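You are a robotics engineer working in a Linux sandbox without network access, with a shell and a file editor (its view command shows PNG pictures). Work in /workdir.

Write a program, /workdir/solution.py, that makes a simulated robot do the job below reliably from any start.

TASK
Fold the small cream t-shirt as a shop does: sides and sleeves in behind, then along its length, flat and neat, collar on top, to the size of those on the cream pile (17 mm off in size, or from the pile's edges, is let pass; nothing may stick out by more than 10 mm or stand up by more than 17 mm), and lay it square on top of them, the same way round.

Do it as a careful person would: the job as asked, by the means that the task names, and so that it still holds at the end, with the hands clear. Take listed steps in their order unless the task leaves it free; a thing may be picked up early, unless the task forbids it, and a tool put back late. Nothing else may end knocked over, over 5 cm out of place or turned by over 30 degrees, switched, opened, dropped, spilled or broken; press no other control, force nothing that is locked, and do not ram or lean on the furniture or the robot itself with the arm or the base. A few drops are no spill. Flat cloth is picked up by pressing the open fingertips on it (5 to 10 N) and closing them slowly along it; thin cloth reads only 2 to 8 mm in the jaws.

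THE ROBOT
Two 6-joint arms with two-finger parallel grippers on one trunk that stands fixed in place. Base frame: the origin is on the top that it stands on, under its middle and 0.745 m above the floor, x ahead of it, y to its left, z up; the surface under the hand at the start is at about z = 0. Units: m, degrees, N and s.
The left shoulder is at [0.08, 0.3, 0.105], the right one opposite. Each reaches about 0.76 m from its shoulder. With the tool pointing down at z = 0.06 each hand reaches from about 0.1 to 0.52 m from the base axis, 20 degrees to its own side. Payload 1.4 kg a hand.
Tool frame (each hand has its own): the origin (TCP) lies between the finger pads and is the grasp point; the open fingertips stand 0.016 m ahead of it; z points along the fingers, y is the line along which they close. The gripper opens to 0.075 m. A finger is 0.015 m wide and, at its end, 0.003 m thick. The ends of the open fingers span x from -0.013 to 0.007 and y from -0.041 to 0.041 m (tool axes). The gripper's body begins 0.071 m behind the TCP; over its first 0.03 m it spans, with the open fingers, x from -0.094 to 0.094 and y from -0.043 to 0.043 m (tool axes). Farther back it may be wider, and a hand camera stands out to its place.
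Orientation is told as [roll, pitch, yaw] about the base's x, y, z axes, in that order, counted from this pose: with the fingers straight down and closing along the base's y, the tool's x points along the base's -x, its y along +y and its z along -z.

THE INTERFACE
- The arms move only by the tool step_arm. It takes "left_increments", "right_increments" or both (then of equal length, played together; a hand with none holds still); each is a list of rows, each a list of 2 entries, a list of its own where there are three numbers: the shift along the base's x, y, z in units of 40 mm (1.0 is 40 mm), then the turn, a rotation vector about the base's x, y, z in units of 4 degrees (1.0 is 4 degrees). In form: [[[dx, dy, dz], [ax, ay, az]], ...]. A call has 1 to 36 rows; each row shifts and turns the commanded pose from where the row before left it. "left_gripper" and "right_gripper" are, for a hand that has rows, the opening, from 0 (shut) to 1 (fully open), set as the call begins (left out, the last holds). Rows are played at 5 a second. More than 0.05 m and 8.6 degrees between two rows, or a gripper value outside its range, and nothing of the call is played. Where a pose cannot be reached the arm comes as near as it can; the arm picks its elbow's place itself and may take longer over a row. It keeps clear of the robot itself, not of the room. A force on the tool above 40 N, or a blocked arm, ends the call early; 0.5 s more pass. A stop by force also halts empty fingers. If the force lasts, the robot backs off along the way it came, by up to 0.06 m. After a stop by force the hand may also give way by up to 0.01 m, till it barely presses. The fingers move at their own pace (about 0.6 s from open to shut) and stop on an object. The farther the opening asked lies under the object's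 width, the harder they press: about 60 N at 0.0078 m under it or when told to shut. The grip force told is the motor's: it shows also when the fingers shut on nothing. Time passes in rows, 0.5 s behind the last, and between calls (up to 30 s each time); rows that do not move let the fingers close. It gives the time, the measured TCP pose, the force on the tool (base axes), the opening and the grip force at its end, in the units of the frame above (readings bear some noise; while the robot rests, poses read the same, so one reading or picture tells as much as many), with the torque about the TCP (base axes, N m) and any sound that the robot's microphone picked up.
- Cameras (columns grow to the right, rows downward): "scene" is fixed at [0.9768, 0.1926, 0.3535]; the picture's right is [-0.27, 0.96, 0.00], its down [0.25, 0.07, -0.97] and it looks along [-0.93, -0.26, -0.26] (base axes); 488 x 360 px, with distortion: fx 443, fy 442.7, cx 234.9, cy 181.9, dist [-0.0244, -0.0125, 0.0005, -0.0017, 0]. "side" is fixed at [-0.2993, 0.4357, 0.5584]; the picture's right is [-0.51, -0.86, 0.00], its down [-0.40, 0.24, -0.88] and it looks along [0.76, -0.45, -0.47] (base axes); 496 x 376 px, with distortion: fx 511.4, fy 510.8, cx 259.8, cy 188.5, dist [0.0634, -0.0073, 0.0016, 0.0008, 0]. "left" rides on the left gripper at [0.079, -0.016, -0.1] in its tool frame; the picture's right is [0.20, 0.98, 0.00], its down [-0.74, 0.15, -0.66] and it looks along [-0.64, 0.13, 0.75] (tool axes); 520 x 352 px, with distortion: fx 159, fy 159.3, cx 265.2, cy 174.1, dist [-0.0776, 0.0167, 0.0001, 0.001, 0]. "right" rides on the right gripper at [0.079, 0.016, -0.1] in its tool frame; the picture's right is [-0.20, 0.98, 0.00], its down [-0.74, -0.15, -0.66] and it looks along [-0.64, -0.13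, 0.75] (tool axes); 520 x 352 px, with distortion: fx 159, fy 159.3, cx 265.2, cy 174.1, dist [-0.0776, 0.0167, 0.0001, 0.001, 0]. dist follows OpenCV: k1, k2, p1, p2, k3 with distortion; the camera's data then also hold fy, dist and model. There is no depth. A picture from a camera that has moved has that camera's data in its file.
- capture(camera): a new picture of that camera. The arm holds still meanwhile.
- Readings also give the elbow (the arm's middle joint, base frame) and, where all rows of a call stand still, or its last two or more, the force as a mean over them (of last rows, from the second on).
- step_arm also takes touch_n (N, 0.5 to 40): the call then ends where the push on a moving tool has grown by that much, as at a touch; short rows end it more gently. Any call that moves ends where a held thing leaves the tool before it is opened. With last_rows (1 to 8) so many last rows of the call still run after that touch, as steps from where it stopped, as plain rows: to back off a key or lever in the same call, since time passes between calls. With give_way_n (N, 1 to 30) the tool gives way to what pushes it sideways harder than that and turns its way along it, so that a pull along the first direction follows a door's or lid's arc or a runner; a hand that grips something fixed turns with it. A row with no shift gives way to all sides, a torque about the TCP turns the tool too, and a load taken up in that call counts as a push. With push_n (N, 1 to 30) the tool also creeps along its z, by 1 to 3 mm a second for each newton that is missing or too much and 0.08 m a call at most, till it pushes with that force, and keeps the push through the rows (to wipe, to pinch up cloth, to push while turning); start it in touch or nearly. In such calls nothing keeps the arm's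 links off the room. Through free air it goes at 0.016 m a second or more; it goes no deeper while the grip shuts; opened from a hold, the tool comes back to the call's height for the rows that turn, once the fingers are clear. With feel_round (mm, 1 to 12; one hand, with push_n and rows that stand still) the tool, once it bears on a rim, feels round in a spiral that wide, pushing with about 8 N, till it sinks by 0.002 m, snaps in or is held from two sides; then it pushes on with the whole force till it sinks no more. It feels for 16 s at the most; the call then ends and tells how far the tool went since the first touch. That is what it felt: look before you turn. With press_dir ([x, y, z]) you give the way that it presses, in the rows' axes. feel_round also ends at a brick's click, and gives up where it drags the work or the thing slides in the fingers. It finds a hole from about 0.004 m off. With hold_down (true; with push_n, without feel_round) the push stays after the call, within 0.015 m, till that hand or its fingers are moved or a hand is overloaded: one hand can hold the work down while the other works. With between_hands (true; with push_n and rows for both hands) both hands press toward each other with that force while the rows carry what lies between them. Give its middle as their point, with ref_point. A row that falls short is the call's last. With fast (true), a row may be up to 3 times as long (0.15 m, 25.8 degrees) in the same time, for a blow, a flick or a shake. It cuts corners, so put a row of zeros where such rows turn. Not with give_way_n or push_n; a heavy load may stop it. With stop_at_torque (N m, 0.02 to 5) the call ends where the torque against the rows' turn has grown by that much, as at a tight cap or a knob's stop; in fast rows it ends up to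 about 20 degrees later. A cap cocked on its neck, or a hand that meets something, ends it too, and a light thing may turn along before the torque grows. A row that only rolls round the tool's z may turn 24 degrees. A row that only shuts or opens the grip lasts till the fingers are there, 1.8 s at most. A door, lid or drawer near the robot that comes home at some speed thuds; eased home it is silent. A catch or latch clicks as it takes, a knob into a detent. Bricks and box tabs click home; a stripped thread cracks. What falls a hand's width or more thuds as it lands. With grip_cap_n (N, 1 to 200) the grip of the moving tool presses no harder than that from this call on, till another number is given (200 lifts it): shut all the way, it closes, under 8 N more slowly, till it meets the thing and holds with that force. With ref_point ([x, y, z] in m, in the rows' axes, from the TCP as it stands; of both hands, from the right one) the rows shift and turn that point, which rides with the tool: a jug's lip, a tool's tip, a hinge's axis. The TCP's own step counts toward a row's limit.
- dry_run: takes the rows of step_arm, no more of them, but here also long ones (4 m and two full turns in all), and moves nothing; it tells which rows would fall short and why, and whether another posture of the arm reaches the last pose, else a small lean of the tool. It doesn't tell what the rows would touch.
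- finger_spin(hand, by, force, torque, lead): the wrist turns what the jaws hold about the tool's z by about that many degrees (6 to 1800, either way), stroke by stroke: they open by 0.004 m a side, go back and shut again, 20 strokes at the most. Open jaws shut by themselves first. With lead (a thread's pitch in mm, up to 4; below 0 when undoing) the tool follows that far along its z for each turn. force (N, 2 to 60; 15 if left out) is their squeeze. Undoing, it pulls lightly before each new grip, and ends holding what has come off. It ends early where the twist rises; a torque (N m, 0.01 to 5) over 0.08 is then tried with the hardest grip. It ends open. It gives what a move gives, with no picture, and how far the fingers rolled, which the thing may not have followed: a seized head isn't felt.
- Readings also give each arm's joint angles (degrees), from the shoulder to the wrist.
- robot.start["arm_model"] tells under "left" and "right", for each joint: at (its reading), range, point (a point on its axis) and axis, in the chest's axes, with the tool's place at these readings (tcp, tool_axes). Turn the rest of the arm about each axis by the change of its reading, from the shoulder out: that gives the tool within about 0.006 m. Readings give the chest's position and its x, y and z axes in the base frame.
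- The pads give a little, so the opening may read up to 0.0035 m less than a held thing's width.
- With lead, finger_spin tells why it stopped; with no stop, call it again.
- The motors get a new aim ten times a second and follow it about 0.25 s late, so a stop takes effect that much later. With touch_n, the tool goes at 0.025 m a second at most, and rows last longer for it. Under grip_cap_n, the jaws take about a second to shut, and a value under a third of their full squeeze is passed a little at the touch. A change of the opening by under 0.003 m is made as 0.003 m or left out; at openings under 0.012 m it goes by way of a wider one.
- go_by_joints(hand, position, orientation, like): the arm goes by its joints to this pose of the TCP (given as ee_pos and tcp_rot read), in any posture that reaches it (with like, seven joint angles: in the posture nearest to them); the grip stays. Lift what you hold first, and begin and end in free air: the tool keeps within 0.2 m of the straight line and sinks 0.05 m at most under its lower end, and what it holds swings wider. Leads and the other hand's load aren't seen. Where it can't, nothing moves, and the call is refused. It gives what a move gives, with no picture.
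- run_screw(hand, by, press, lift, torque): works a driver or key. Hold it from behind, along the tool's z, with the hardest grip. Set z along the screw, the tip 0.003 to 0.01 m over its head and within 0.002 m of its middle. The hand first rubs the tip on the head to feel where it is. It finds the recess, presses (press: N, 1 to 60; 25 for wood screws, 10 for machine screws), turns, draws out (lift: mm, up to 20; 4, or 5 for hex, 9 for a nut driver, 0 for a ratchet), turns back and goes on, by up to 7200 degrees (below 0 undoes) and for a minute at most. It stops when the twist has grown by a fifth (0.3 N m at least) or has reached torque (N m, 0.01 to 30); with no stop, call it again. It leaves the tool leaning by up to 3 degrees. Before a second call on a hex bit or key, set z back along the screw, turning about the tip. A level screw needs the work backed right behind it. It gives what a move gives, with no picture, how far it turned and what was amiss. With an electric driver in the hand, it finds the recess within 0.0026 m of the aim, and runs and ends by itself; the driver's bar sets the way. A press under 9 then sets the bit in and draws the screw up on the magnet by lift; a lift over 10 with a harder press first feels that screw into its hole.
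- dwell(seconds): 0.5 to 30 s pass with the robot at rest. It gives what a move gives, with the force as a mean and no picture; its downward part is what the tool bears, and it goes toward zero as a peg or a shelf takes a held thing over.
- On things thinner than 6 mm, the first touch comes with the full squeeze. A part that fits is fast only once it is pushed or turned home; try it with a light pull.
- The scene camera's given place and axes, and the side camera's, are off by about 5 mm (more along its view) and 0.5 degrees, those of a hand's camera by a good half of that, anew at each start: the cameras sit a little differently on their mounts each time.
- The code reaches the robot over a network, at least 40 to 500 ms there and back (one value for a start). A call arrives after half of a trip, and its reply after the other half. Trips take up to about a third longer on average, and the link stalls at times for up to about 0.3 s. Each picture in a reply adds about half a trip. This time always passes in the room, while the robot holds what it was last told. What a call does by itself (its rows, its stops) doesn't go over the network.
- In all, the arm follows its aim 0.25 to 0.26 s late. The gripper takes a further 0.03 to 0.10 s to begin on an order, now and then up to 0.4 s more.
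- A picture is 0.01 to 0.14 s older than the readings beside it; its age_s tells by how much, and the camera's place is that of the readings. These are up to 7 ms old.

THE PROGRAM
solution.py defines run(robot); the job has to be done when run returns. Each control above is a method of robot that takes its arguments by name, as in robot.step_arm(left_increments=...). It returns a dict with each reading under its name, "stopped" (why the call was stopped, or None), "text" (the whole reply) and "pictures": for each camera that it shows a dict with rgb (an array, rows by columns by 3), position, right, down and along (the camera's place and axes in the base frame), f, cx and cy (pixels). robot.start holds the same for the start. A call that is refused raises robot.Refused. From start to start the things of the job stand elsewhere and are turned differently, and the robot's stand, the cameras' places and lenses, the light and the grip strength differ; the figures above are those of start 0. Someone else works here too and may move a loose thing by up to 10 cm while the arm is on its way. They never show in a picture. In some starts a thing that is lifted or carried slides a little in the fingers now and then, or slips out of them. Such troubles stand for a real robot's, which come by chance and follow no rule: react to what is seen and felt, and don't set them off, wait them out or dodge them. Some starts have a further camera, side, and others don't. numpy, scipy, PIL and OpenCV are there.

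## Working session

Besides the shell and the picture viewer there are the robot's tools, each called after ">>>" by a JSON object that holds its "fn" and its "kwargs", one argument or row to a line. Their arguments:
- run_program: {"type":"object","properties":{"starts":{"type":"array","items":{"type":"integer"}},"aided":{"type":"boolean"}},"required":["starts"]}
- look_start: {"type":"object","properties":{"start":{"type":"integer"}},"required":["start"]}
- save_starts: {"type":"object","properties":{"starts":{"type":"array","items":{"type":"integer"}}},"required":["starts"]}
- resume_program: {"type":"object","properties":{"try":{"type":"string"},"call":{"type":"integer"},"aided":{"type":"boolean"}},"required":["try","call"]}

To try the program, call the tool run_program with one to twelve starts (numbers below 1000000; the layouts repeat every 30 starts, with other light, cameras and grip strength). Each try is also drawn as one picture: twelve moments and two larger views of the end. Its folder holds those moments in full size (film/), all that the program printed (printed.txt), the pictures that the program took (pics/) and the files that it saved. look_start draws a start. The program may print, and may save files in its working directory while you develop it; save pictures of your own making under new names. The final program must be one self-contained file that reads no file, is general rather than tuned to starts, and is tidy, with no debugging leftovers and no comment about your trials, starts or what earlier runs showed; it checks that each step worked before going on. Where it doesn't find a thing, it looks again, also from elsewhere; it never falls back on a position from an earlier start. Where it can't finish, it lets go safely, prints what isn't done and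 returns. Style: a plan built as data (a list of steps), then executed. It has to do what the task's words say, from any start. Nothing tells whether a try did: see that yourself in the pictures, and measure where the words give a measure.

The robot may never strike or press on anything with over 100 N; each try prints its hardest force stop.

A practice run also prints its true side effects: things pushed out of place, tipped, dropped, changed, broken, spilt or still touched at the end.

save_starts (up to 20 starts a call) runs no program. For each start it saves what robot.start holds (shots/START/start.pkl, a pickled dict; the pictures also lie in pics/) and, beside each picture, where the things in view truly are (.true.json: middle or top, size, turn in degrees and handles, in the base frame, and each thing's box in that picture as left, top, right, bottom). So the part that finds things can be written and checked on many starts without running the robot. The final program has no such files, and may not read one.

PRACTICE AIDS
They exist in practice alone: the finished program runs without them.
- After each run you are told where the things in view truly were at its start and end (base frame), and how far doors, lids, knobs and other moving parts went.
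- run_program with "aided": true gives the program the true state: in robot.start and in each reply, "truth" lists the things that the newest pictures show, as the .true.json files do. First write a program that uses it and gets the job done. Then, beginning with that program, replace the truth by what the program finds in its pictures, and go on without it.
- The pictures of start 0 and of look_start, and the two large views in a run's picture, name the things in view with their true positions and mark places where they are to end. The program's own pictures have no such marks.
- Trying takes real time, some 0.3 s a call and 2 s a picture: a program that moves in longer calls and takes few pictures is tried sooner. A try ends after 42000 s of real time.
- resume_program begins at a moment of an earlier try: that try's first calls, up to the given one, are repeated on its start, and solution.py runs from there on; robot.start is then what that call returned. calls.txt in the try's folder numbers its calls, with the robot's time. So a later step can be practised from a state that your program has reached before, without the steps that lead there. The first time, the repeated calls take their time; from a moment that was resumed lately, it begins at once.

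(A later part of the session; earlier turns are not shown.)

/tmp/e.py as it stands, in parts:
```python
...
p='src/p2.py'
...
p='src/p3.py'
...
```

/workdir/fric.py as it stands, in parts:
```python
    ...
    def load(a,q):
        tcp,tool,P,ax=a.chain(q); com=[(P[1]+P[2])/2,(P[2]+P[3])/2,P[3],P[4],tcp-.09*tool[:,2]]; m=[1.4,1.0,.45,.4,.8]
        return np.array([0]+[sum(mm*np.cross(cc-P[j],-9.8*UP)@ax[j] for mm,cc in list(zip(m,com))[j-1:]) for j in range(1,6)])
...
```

View /workdir/v/e1.jpg

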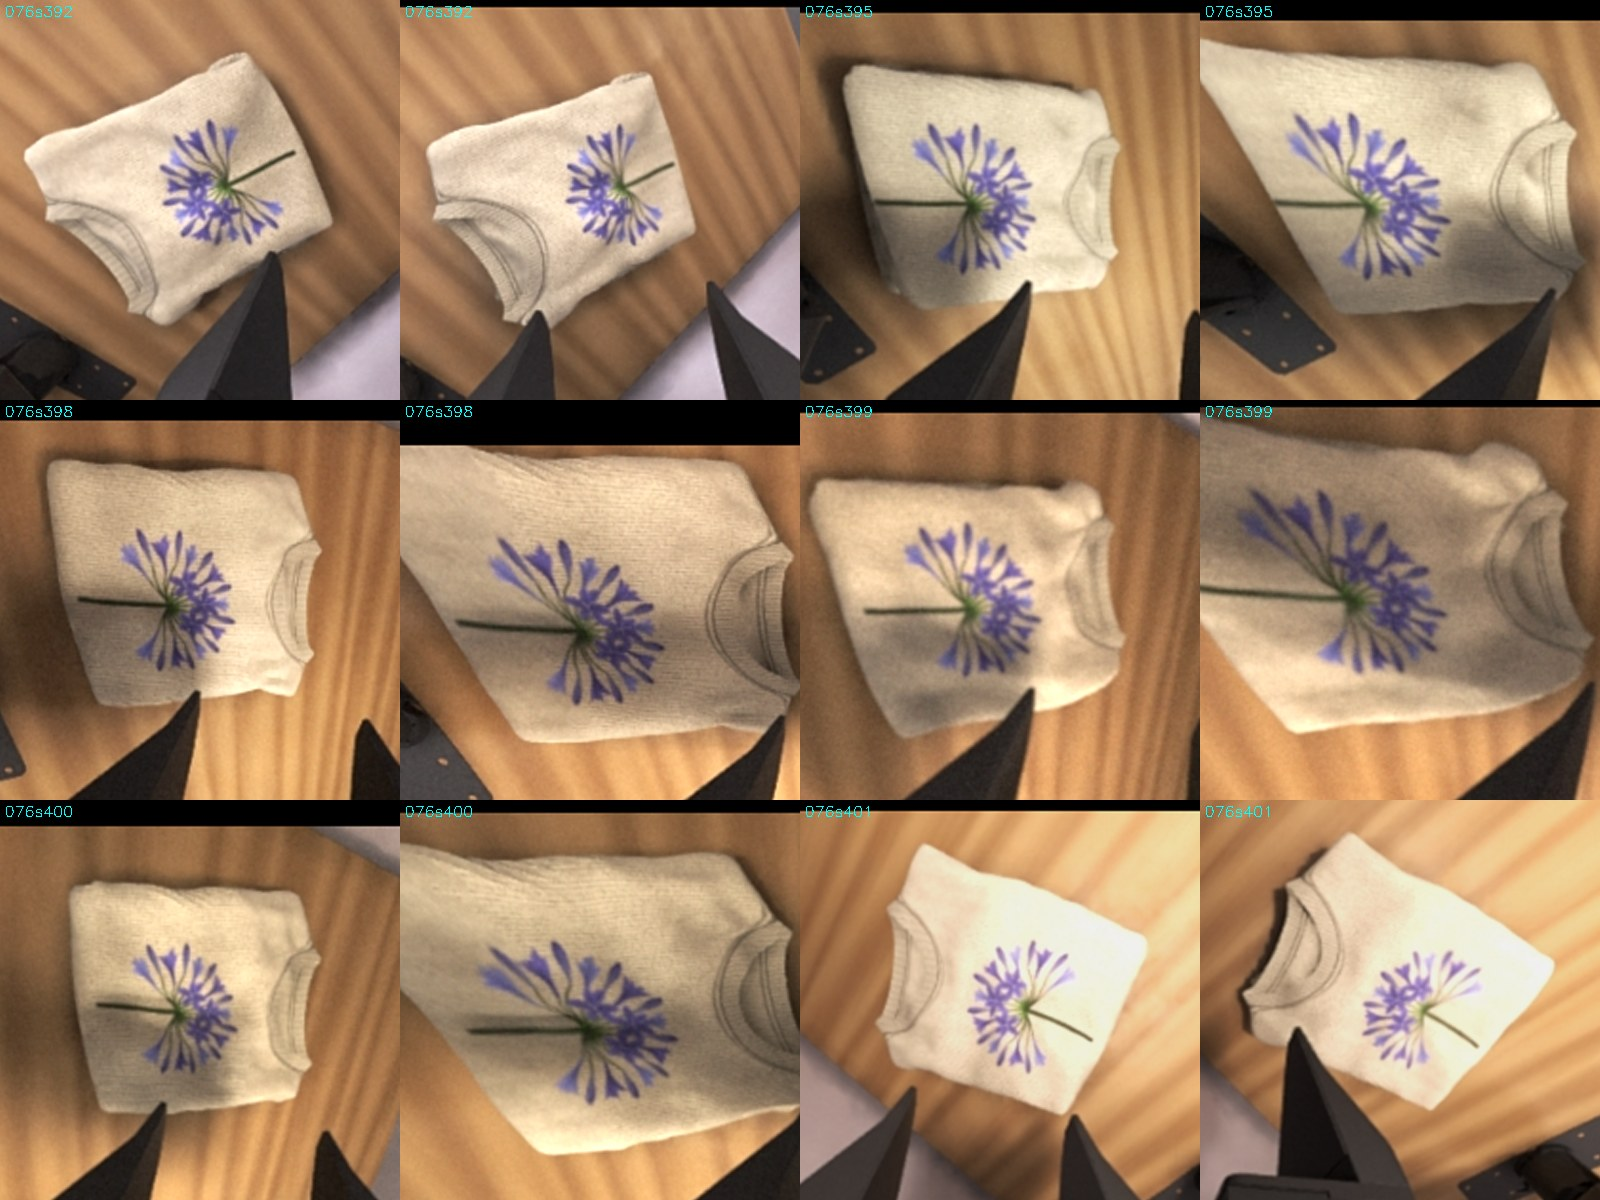

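View /workdir/v/e2.jpg

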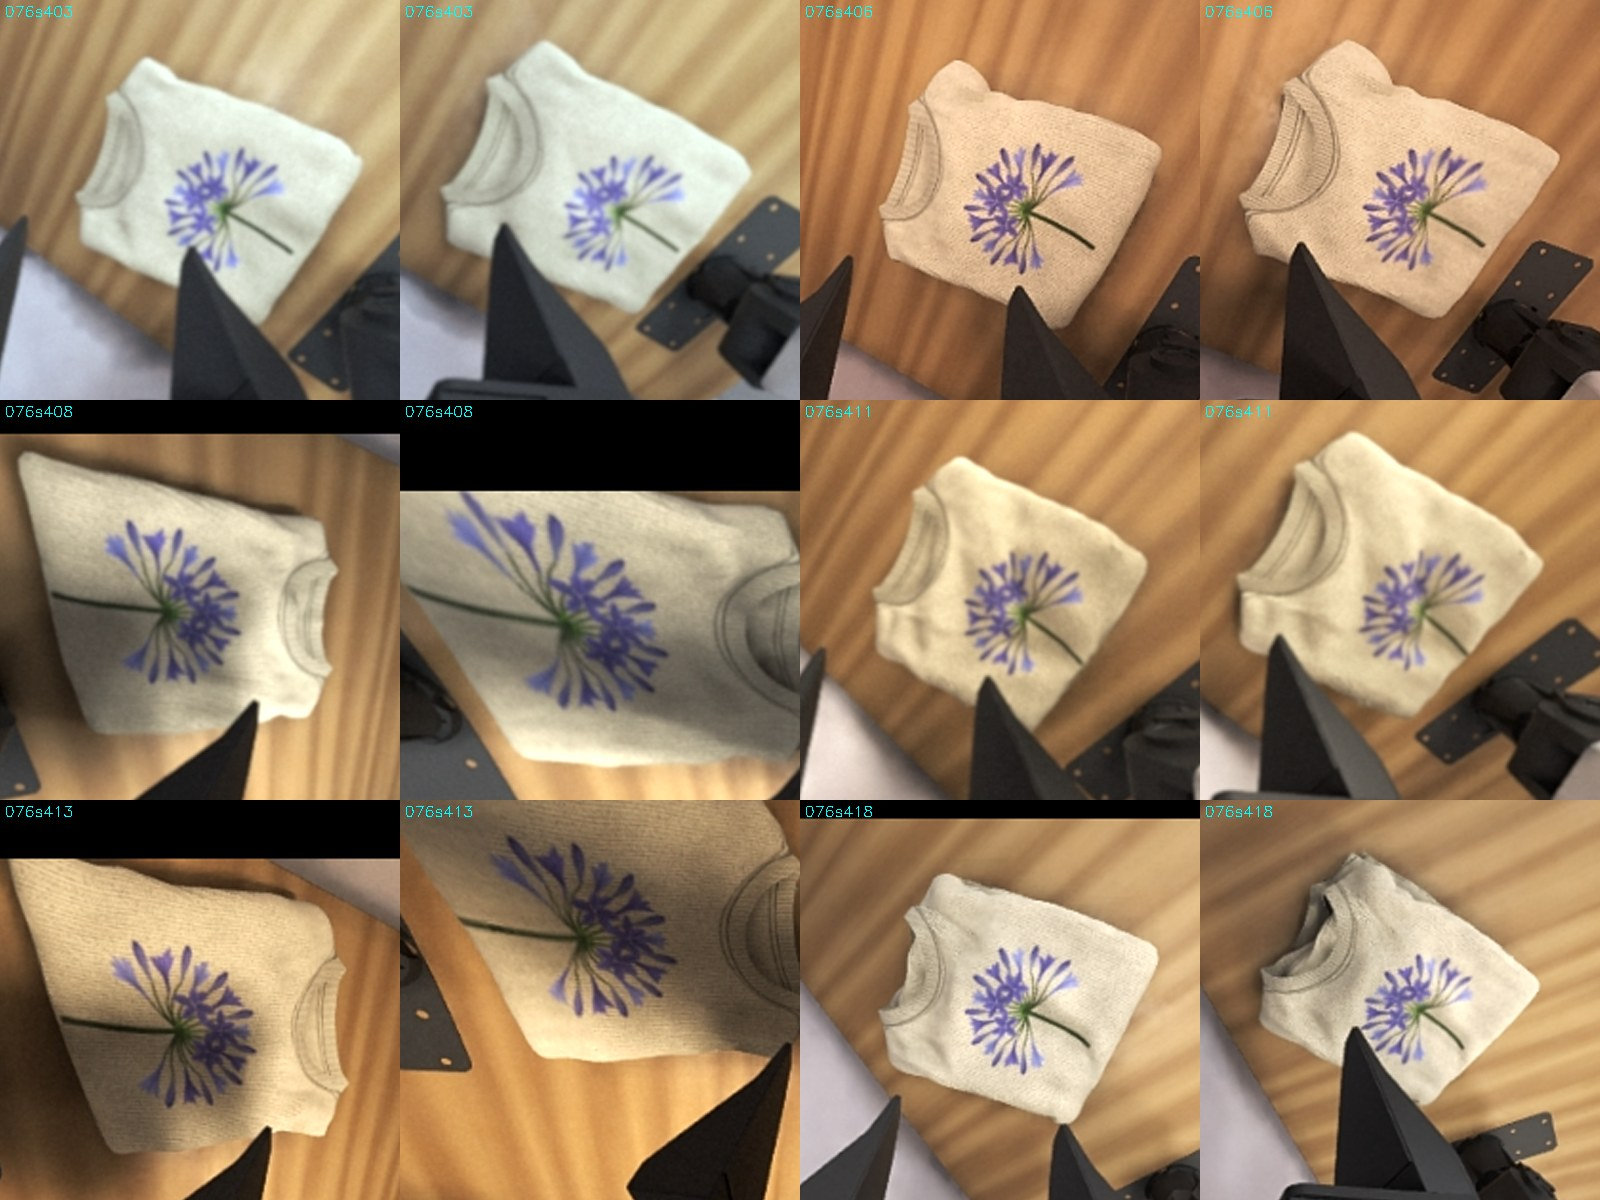

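View /workdir/runs/076_start392/film.png

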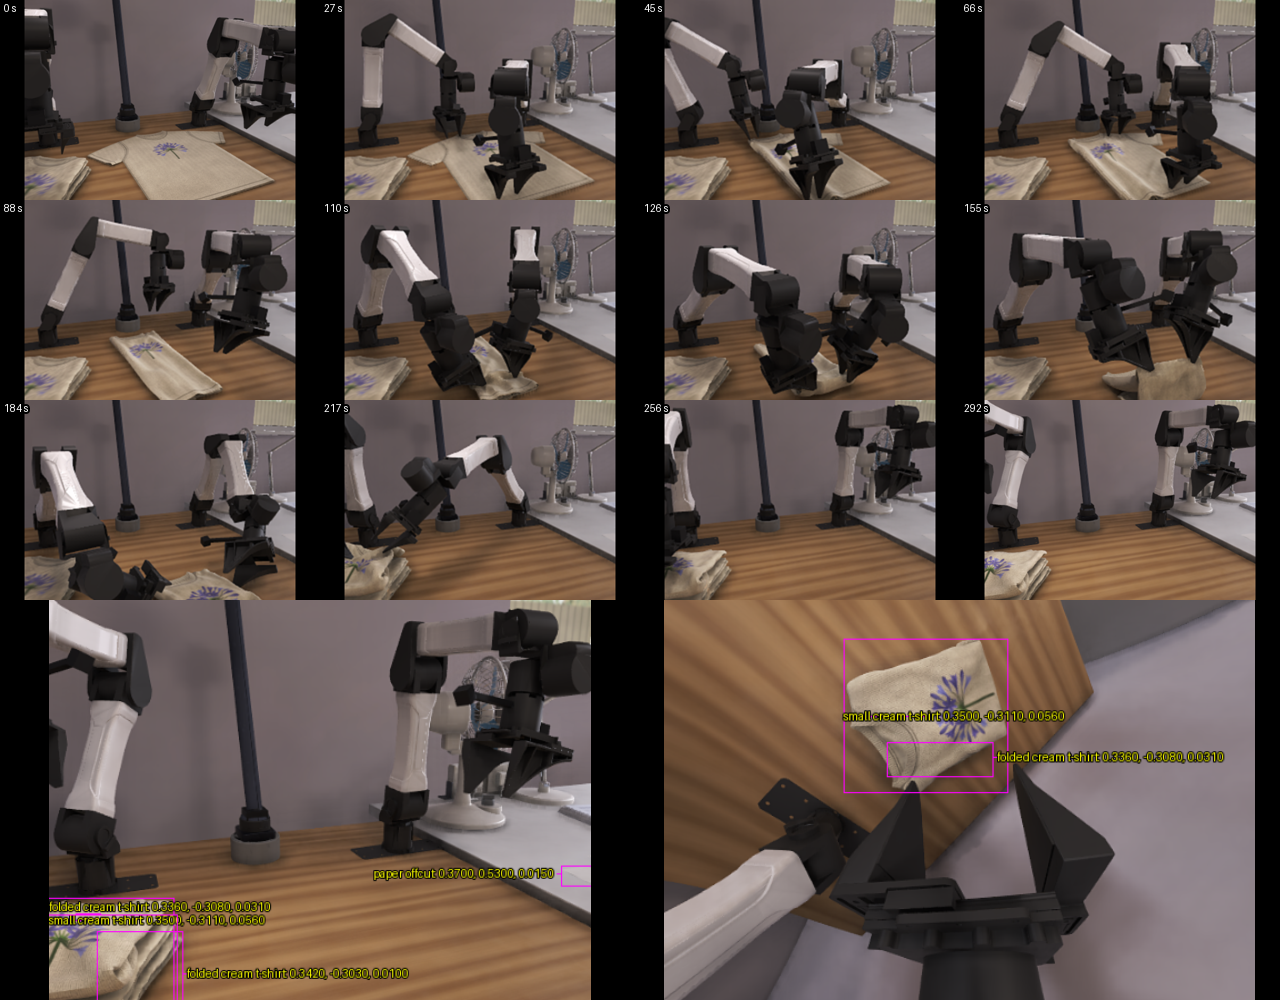

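```bash
cd /workdir && cat rect075.py; echo ------; cat tr075.py; echo -----; ls runs/076_start392 runs/076_start392/film; cat runs/076_start392/printed.txt; echo; cat runs/076_start406/printed.txt; echo; cat runs/076_start408/printed.txt
```

```text
# the two last hand views laid out in the true pile's frame by the read camera places, 2 px per mm
import sys,glob,json,cv2,numpy as np
from tr075 import T
rows=[]
for s in map(int,sys.argv[2:]):
    t=T[s]; a=np.radians(t[-1]+270); al=np.array([np.cos(a),np.sin(a),0]); ac=np.array([-al[1],al[0],0]); o=np.r_[t[6],.048]; ims=[]
    for f in sorted(glob.glob('runs/075_start%d/pics/*.json'%s))[-2:]:
        p=json.load(open(f)); g=(np.arange(540)-270)/1800; X,Y=np.meshgrid(g,g); P=o+X[...,None]*ac+Y[...,None]*al
        l=(P-p['position'])@np.array([p['right'],p['down'],p['along']]).T; u=l[...,:2]/np.maximum(l[...,2:],1e-3); r=np.minimum((u**2).sum(-1,keepdims=True),6); u=(u*(1+p['dist'][0]*r+p['dist'][1]*r*r)*[p['f'],p['fy']]+[p['cx'],p['cy']]).astype(np.float32)
        im=cv2.remap(cv2.imread(f[:-4]+'png'),u[...,0],u[...,1],cv2.INTER_CUBIC); im=np.clip(im*(240/np.percentile(im,98)),0,255).astype(np.uint8); cv2.putText(im,str(s),(4,16),0,.5,(255,255,0),1)
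        n=(np.r_[t[5],.048]-o); cv2.circle(im,(int(270+1800*n@ac),int(270+1800*n@al)),4,(0,0,255),1); cv2.rectangle(im,(100,64),(440,476),(255,255,0),1); ims.append(im)
    rows.append(np.vstack(ims))
cv2.imwrite(sys.argv[1],np.hstack(rows),[1,90])
------
import numpy as np
# start: middle, hem1, hem2, cuff1, cuff2, neck, pile, yaw
T={360:([.513,-.275],[.466,-.332],[.49,-.23],[.464,-.308],[.449,-.227],[.395,-.261],[.496,-.274],85),
361:([.355,.244],[.375,.248],[.392,.209],[.429,.288],[.403,.198],[.477,.211],[.364,.25],-106),
363:([.279,.324],[.329,.382],[.352,.298],[.322,.384],[.362,.308],[.389,.362],[.288,.33],-74),
364:([.334,.257],[.374,.267],[.394,.239],[.388,.312],[.406,.225],[.45,.283],[.349,.264],-83),
367:([.348,.295],[.415,.305],[.406,.25],[.42,.328],[.401,.234],[.467,.277],[.357,.298],-98),
370:([.369,.347],[.43,.388],[.427,.338],[.425,.399],[.44,.316],[.485,.36],[.382,.347],-83),
371:([.383,.327],[.429,.386],[.423,.322],[.427,.385],[.453,.307],[.496,.347],[.397,.33],-70),
375:([.411,-.37],[.366,-.397],[.337,-.336],[.345,-.419],[.339,-.316],[.305,-.371],[.404,-.365],84),
377:([.285,.261],[.326,.319],[.31,.235],[.306,.343],[.359,.254],[.381,.338],[.302,.28],-58),
379:([.251,.278],[.28,.274],[.281,.244],[.314,.313],[.289,.208],[.371,.25],[.266,.276],-103),
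380:([.479,-.203],[.407,-.197],[.423,-.147],[.417,-.222],[.436,-.135],[.37,-.171],[.468,-.204],75),
388:([.341,.34],[.396,.402],[.397,.312],[.365,.417],[.406,.313],[.453,.391],[.354,.349],-56)}
if __name__=='__main__':
  for s,t in T.items():
    a=np.radians(t[-1]+270); al=np.array([np.cos(a),np.sin(a)]); M=np.array([[-al[1],al[0]],al]); P=(np.array(t[:6])-t[6])@M.T*1e3
    print(s,'mid %3.0f,%3.0f  hem %3.0f,%3.0f %3.0f,%3.0f cuffs %3.0f,%3.0f %3.0f,%3.0f neck %3.0f,%4.0f'%tuple(P.ravel()),' turn %.1f'%np.degrees(np.arctan2(P[0,0]-P[5,0],P[0,1]-P[5,1])))
-----
runs/076_start392:
calls.txt
film
film.png
pics
printed.txt
solution.py

runs/076_start392/film:
00_0s.png
01_27s.png
02_45s.png
03_66s.png
04_88s.png
05_110s.png
06_126s.png
07_155s.png
08_184s.png
09_217s.png
10_256s.png
11_292s.png
Not done as asked: it is 4 mm off in size, 9 mm off the pile's edges, 47 mm thicker than the others.

The shirt lies folded on the pile: it is 7 mm off in size, 12 mm off the pile's edges, 14 mm thicker than the others.

The shirt lies folded on the pile: it is 5 mm off in size, 15 mm off the pile's edges, 11 mm thicker than the others.
```

```bash
cd /workdir && grep -n "def \|^class " solution.py | tail -60; wc solution.py
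```

```text
1107:class HalfFold(CrossFold):
1119:class Transfer(Fold):
1148:    def __init__(self, packet, pile, reach):
1156:    def lower_tips(opening):
1159:    def way_out(self, fingers):
1162:    def spots(self):
1171:    def beside(self, distance, height):
1177:    def whole_way(self):
1181:    def waypoints(self, spots):
1183:        def waypoint(middle, swing, stage):
1203:class Hands:
1212:    def __init__(self, robot):
1218:    def poses(self):
1222:    def tips(self, points=(FINGERTIP, FINGERTIP)):
1225:    def travel(self, posture, **options):
1236:    def fit(self, views, things):
1242:    def look(self, thing):
1245:    def look_from(self, goals):
1251:    def press(self, force, shifts, count, turns=(0.0, 0.0), **options):
1257:    def press_till_felt(self, force, sides, count):
1264:    def touch(self, height):
1271:    def hover(self, fold, postures):
1273:        def above(height):
1289:    def slide(self, distance, outward):
1295:    def pinch(self, fold, postures):
1323:    def scoop(self, fold, postures):
1325:        def beside(distance, height):
1363:    def check_hold(self, fold, spots, least=EMPTY):
1368:    def put_back(self, fold, spots):
1374:    def carry(self, fold, spots, postures, legs):
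1399:    def glide(self, ways):
1408:    def let_go(self, fold, spots):
1415:    def let_go_in_turn(self, fold, spots):
1426:    def bear_on(self, side, spots, opening, strokes=()):
1431:        def way(spot, *heights):
1436:        def go(waypoints):
1455:    def give_up(self):
1467:class Job:
1481:    def __init__(self, robot):
1489:    def keep_clear_of_pile(self):
1495:    def expect(self, thing, values, spread):
1499:    def survey(self):
1522:    def look_over_work(self):
1532:    def fold_side(self, next_to_pile):
1549:    def expect_side_fold(self, fold, pressed, ends):
1564:    def fold_across(self, fold):
1578:    def steer(self, fold, held, lead):
1592:    def tuck_hem(self):
1599:    def check_hem(self):
1609:    def fold_in_half(self):
1617:    def draw(self, spot, shift):
1623:    def reach_to_pile(self):
1629:    def draw_ahead(self):
1636:    def make_room(self):
1650:    def lay_on_pile(self):
1670:    def pile_in_place(self):
1678:    def smooth_out(self):
1685:    def press_flat(self):
1689:    def check_result(self):
1727:def run(robot):
 1741 10944 94288 solution.py
```

```bash
cd /workdir && sed -n 1660,1741p solution.py; ls runs/076_start392/pics | tail -12; tail -5 runs/076_start392/calls.txt
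```

```text
        if not self.pile_in_place():
            hands.put_back(fold, held)
            raise Setback("the pile is not where it was")
        hands.carry(fold, held, postures, fold.LEGS_DOWN)
        near, far = self.pile.near_and_far
        beyond = pile.outer_side * pile.across
        hands.let_go_in_turn(fold, {far: held[far]._replace(outward=-beyond),
                                    near: held[near]._replace(outward=beyond)})
        self.expect(self.packet, np.r_[pile.values[:3], pile.top, self.packet.values[4:]], Packet.SPREAD)

    def pile_in_place(self):
        """Look past the shirt that hangs between the hands. False if the pile's outline is plainly not there."""
        view = self.hands.rig.view(self.pile.near_and_far[0])
        middle = self.hands.tips().mean(0) - 0.03 * UP
        balls = [np.r_[middle + along * self.pile.along, 0.09] for along in (-0.05, 0.05)]
        view.obstacles = np.vstack([view.obstacles, balls])
        return not self.world.observe(view, [self.pile], learn=False)[0] < 0.3

    def smooth_out(self):
        """The fingertips part as they press, so that the pile is not drawn along."""
        pile = self.pile
        spots = [Spot(place, pile.across, pile.along) for place in pile.lay(self.SPREADS, pile.top)]
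        strokes = [Stroke(Hands.PRESSES[0], 0.003 * pile.along, gap) for gap in (0.055, 0.065, FULL_GAP)]
        self.hands.bear_on(pile.near_and_far[0], spots, 0.045, strokes)

    def press_flat(self):
        spots = [Spot(place, self.pile.along, self.pile.across) for place in self.pile.lay(self.PATS, self.pile.top)]
        self.hands.bear_on(self.pile.near_and_far[0], spots, 0.048)

    def check_result(self):
        """Outlines of one colour are easily taken for each other, so the print must be in its place as well."""
        packet, pile, views = self.packet, self.pile, []
        for shift in np.outer((0.09, -0.09), pile.along):
            views += self.hands.look_from({pile.near_and_far[0]: look_goal(packet.middle, 0.3, pile.along, shift)})
        if not self.hands.fit(views, [packet])[0]:
            raise Failed("the shirt does not lie on the pile as it should")
        edges, ink = pile.own(packet.outline()), pile.own(packet.print_place(views))
        strays = [edges.max(0) - pile.SIZE / 2, edges.min(0) + pile.SIZE / 2, ink - packet.INK]
        errors = {"off in size": np.abs(np.ptp(packet.shape(), axis=0) - pile.SIZE).max(),
                  "off the pile's edges": np.abs(strays).max(),
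                  "thicker than the others": packet.greatest_thickness(views) - pile.THICKNESS}
        verdict = "The shirt lies folded on the pile" if max(errors.values()) <= self.LET_PASS else "Not done as asked"
        print("%s: it is %s." % (verdict, ", ".join("%.0f mm %s" % (1000 * mm, name) for name, mm in errors.items())))


Step = namedtuple("Step", "name action arguments", defaults=[{}])

PLAN = [
    Step("find the shirt and the pile", Job.survey),
    Step("fold the side next to the pile in behind", Job.fold_side, {"next_to_pile": True}),
    Step("check the first side", Job.look_over_work),
    Step("fold the other side in behind", Job.fold_side, {"next_to_pile": False}),
    Step("check the second side", Job.look_over_work),
    Step("turn the hem in behind", Job.tuck_hem),
    Step("check the hem", Job.check_hem),
    Step("fold the shirt in half along its length", Job.fold_in_half),
    Step("check the fold", Job.look_over_work),
    Step("draw it within reach of both hands", Job.draw_ahead),
    Step("make room beside it", Job.make_room),
    Step("lay it on the pile", Job.lay_on_pile),
    Step("smooth it out", Job.smooth_out),
    Step("press the fold flat", Job.press_flat),
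    Step("check how it lies", Job.check_result),
]
MOST_SETBACKS = 4


def run(robot):
    job, index, setbacks, lost = Job(robot), 0, 0, False
    while index < len(PLAN):
        try:
            if lost:
                job.survey()
            PLAN[index].action(job, **PLAN[index].arguments)
            index, lost = index + 1, False
        except (Failed, robot.Refused) as trouble:
            if not isinstance(trouble, Setback) or setbacks == MOST_SETBACKS:
                with contextlib.suppress(robot.Refused):
                    job.hands.give_up()
                print("Stopped: %s. Not done: %s." % (trouble, "; ".join(step.name for step in PLAN[index:])))
                return
            index, setbacks, lost = index - trouble.steps_back, setbacks + 1, True
138_right.json
138_right.png
140_left.json
140_left.png
141_right.json
141_right.png
157_right.json
157_right.png
221_right.json
221_right.png
223_right.json
223_right.png
188 285.8 s step_arm
189 289.5 s step_arm
190 289.6 s capture
191 291.9 s step_arm
192 292.0 s capture
```

```bash
cd /workdir && export OMP_NUM_THREADS=1 OPENBLAS_NUM_THREADS=1 && python - <<'E'
import cv2,glob,numpy as np
ims=[]
for s in (392,395,398,399,400,401,403,406,408,411,413,418):
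    f=sorted(glob.glob('runs/076_start%d/film/*.png'%s))[-1]; im=cv2.imread(f); print(s,im.shape)
    im=cv2.resize(im,(520,384),interpolation=cv2.INTER_CUBIC); im=np.clip(im*(240/np.percentile(im,99)),0,255).astype(np.uint8); cv2.putText(im,str(s),(4,16),0,.6,(255,255,0),1); ims.append(im)
cv2.imwrite('v/sc.jpg',np.vstack([np.hstack(ims[i:i+3]) for i in range(0,12,3)]),[1,90])
E
```

```text
392 (400, 640, 3)
395 (400, 640, 3)
398 (400, 640, 3)
399 (400, 640, 3)
400 (400, 640, 3)
401 (400, 640, 3)
403 (400, 640, 3)
406 (400, 640, 3)
408 (400, 640, 3)
411 (400, 640, 3)
413 (400, 640, 3)
418 (400, 640, 3)
```

View /workdir/v/sc.jpg

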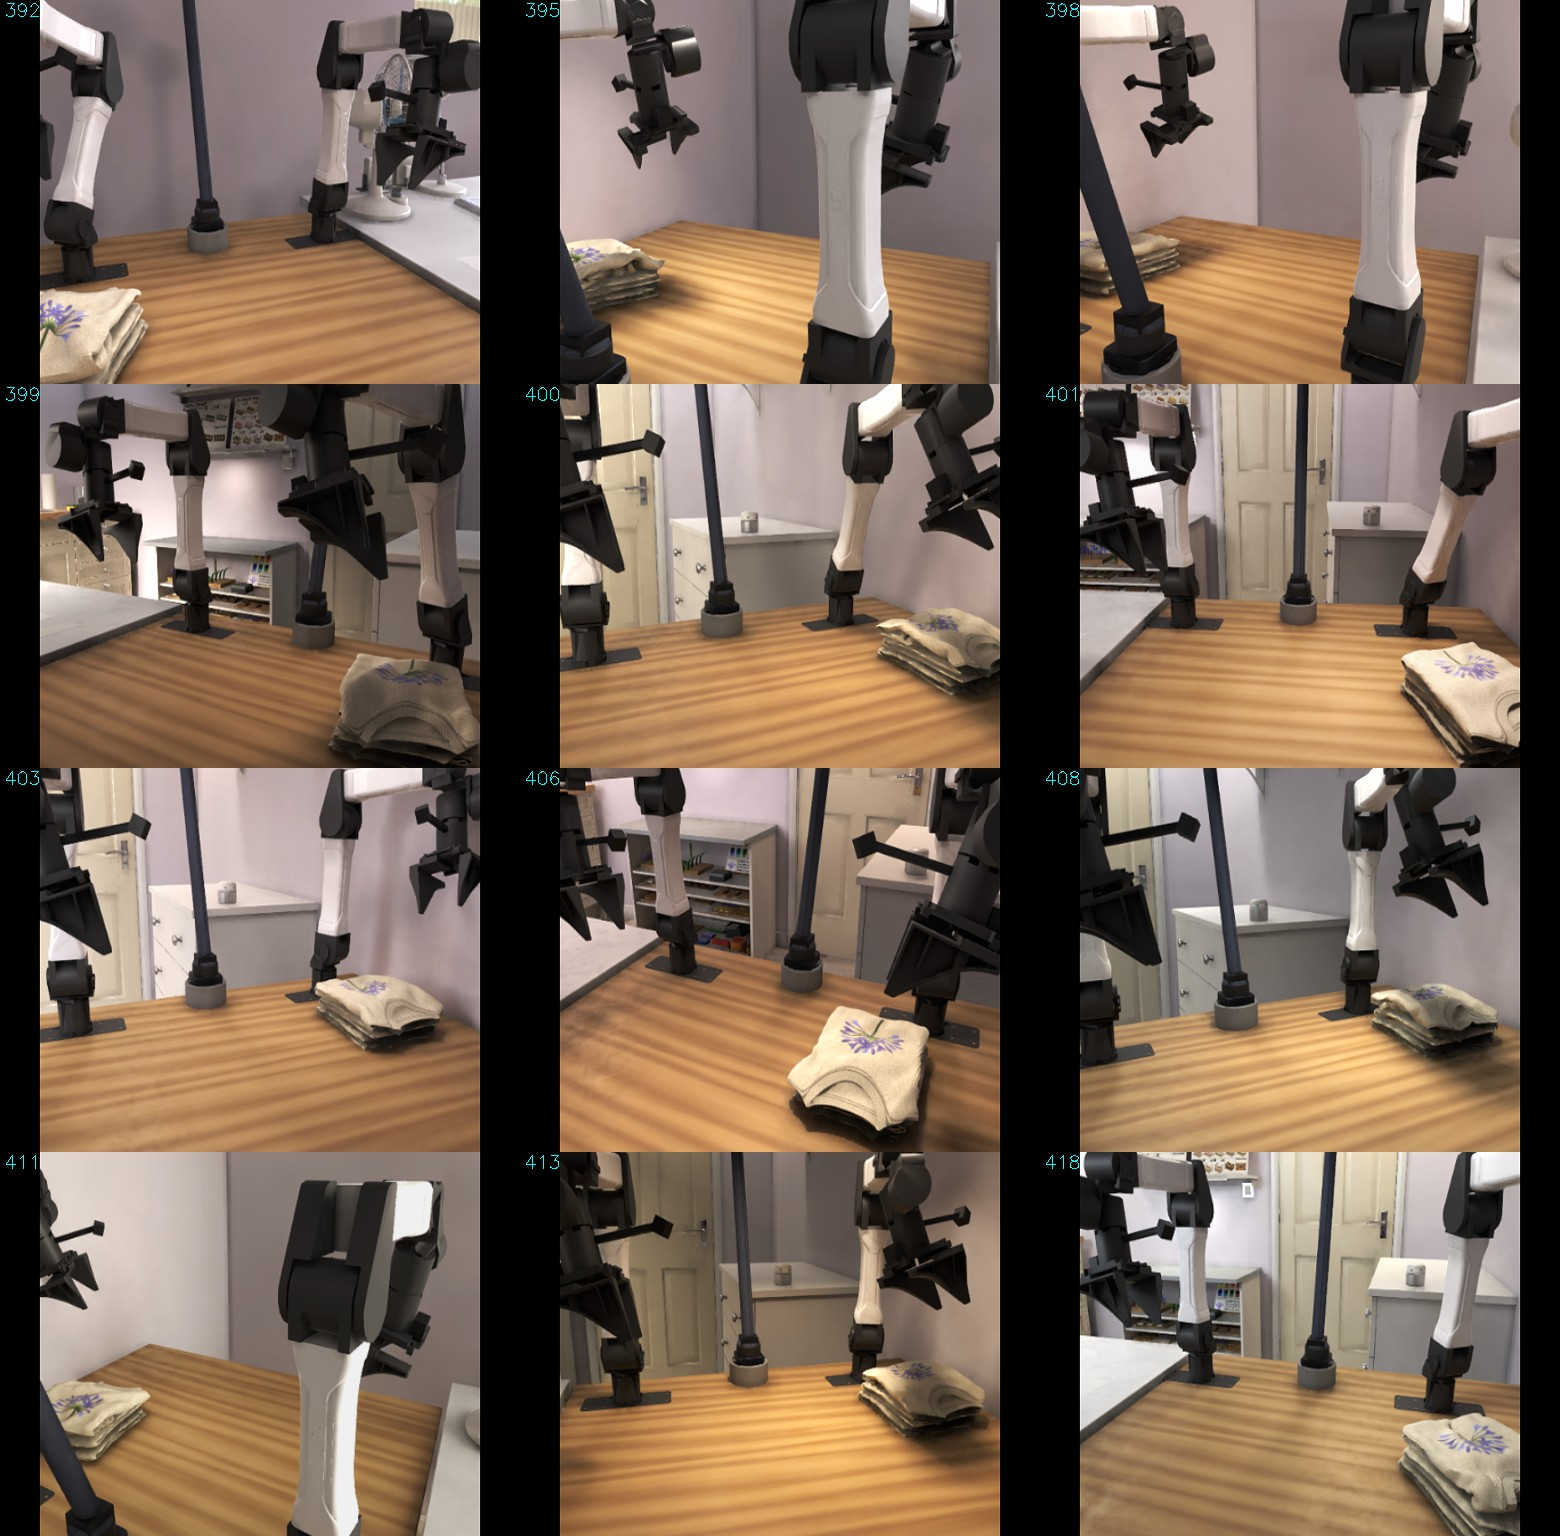

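```bash
cd /workdir && export OMP_NUM_THREADS=1 OPENBLAS_NUM_THREADS=1 && timeout 60 python - <<'E'
import glob,json,cv2,numpy as np
ims=[]
for s in (392,395,398,399,400,401,403,406,408,411,413,418):
    f=sorted(glob.glob('runs/076_start%d/pics/*.json'%s))[-2]; p=json.load(open(f)); src=cv2.imread(f[:-4]+'png')
    L=np.log(cv2.GaussianBlur(src.astype(np.float32),(0,0),1)+4); q=np.clip(L[...,0]-1.5*L[...,1]+.5*L[...,2]-.1,0,.2)*(src.max(2)>70); q=cv2.GaussianBlur(q,(0,0),14); y,x=np.unravel_index(q.argmax(),q.shape)
    R=np.array([p['right'],p['down'],p['along']]); K=np.array([[p['f'],0,p['cx']],[0,p['fy'],p['cy']],[0,0,1]])
    n=cv2.undistortPoints(np.array([[[x,y]]],float),K,np.array(p['dist']))[0,0]; d=np.r_[n,1]@R; o=np.array(p['position']); o=o+d*(.058-o[2])/d[2]
    g=(np.arange(450)-225)/1500; X,Y=np.meshgrid(g,g); P=o+X[...,None]*[0,-1,0]+Y[...,None]*[-1,0,0]
    l=(P-p['position'])@R.T; u=l[...,:2]/np.maximum(l[...,2:],1e-3); r=np.minimum((u**2).sum(-1,keepdims=True),6); u=(u*(1+p['dist'][0]*r+p['dist'][1]*r*r)*[p['f'],p['fy']]+[p['cx'],p['cy']]).astype(np.float32)
    im=cv2.remap(src,u[...,0],u[...,1],cv2.INTER_CUBIC); im=np.clip(im*(240/np.percentile(im,98)),0,255).astype(np.uint8); im[::15,::15]=(255,0,0); im[1::15,::15]=(255,0,0); cv2.putText(im,str(s)+' (dots 10 mm)',(4,16),0,.5,(255,255,0),1); ims.append(im)
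cv2.imwrite('v/r76.jpg',np.vstack([np.hstack(ims[i:i+4]) for i in range(0,12,4)]),[1,92])
E
```

```text
(no output)
```

View /workdir/v/r76.jpg

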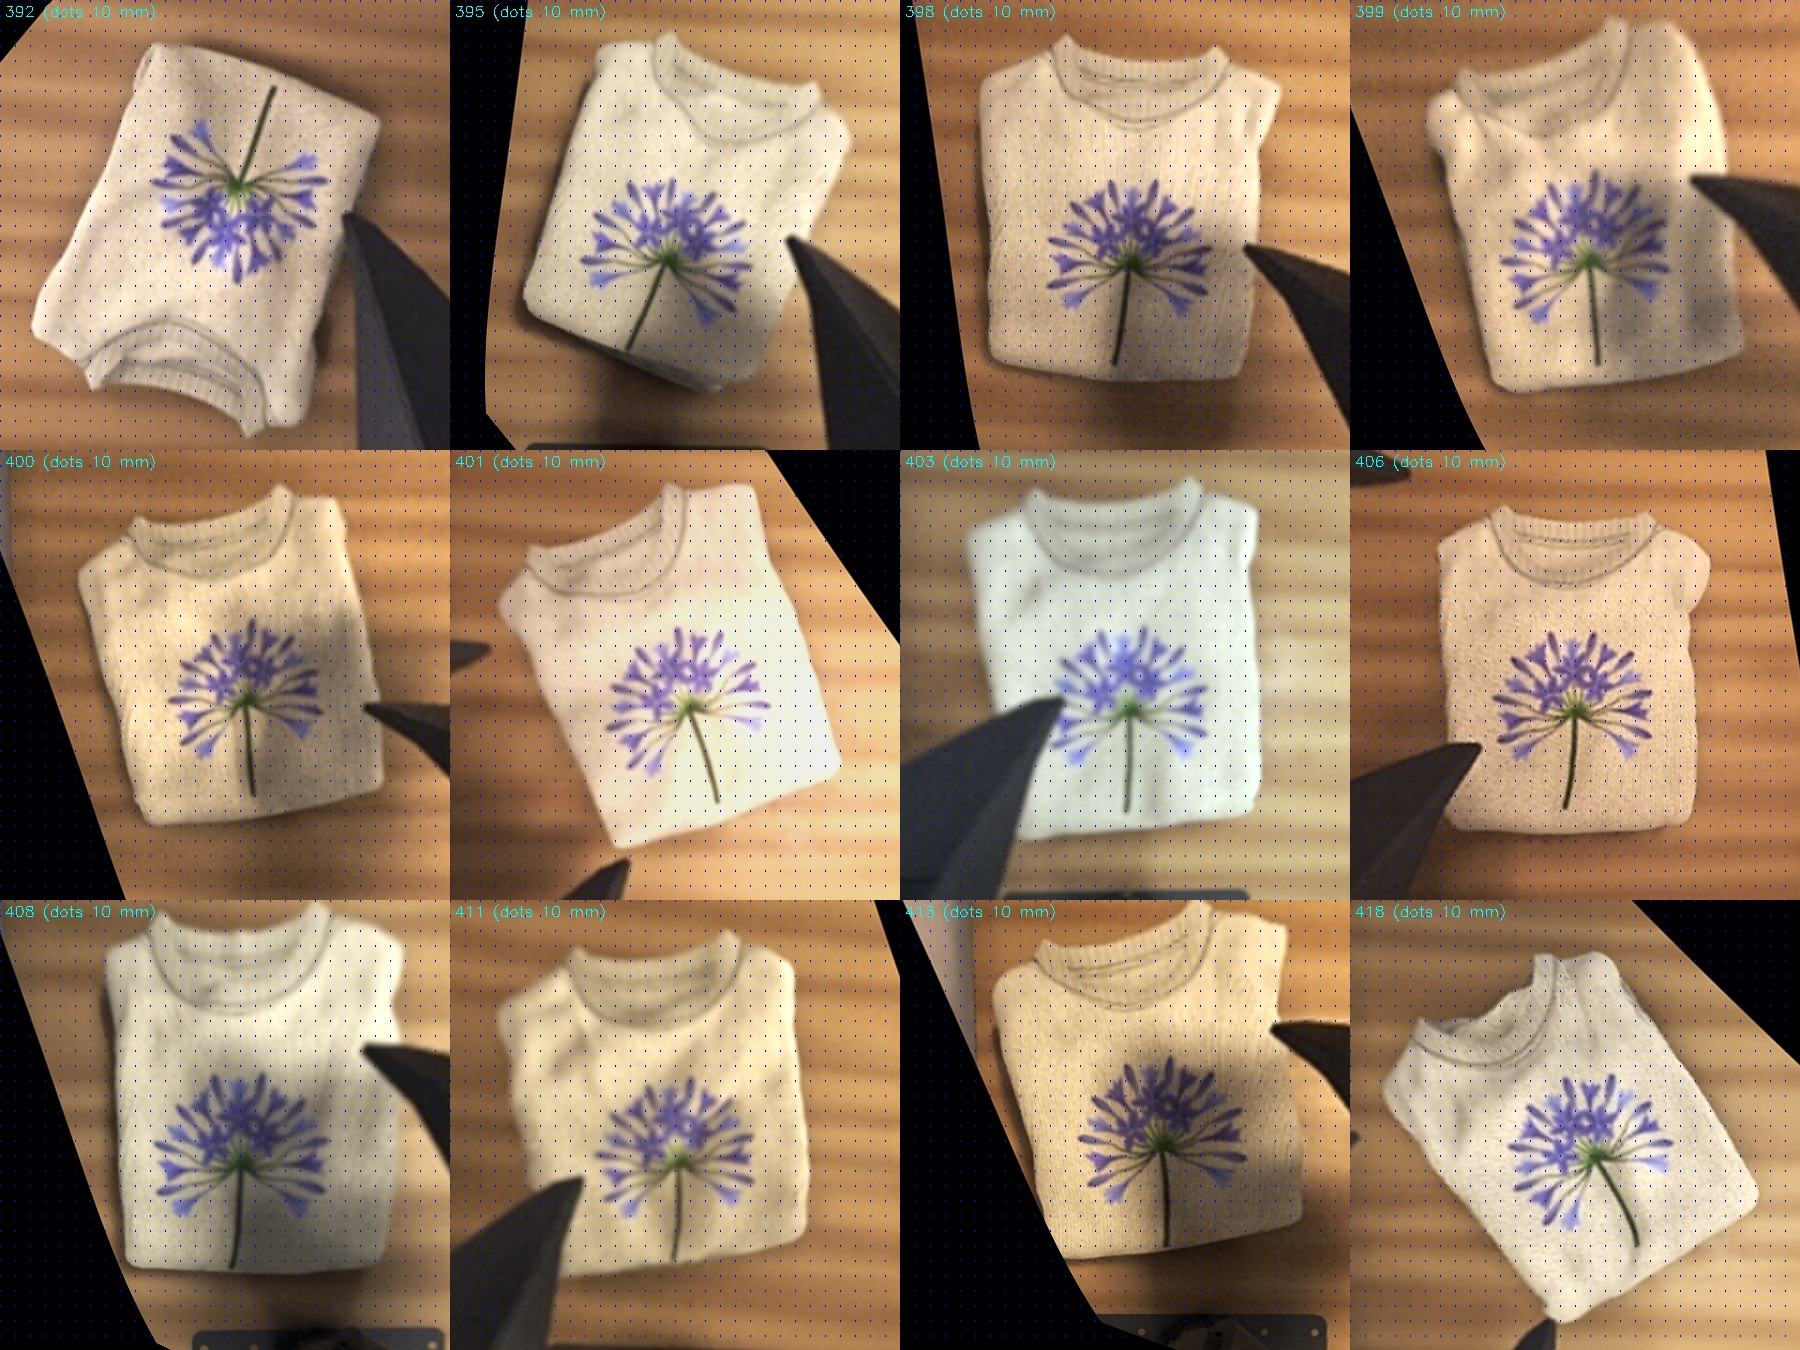

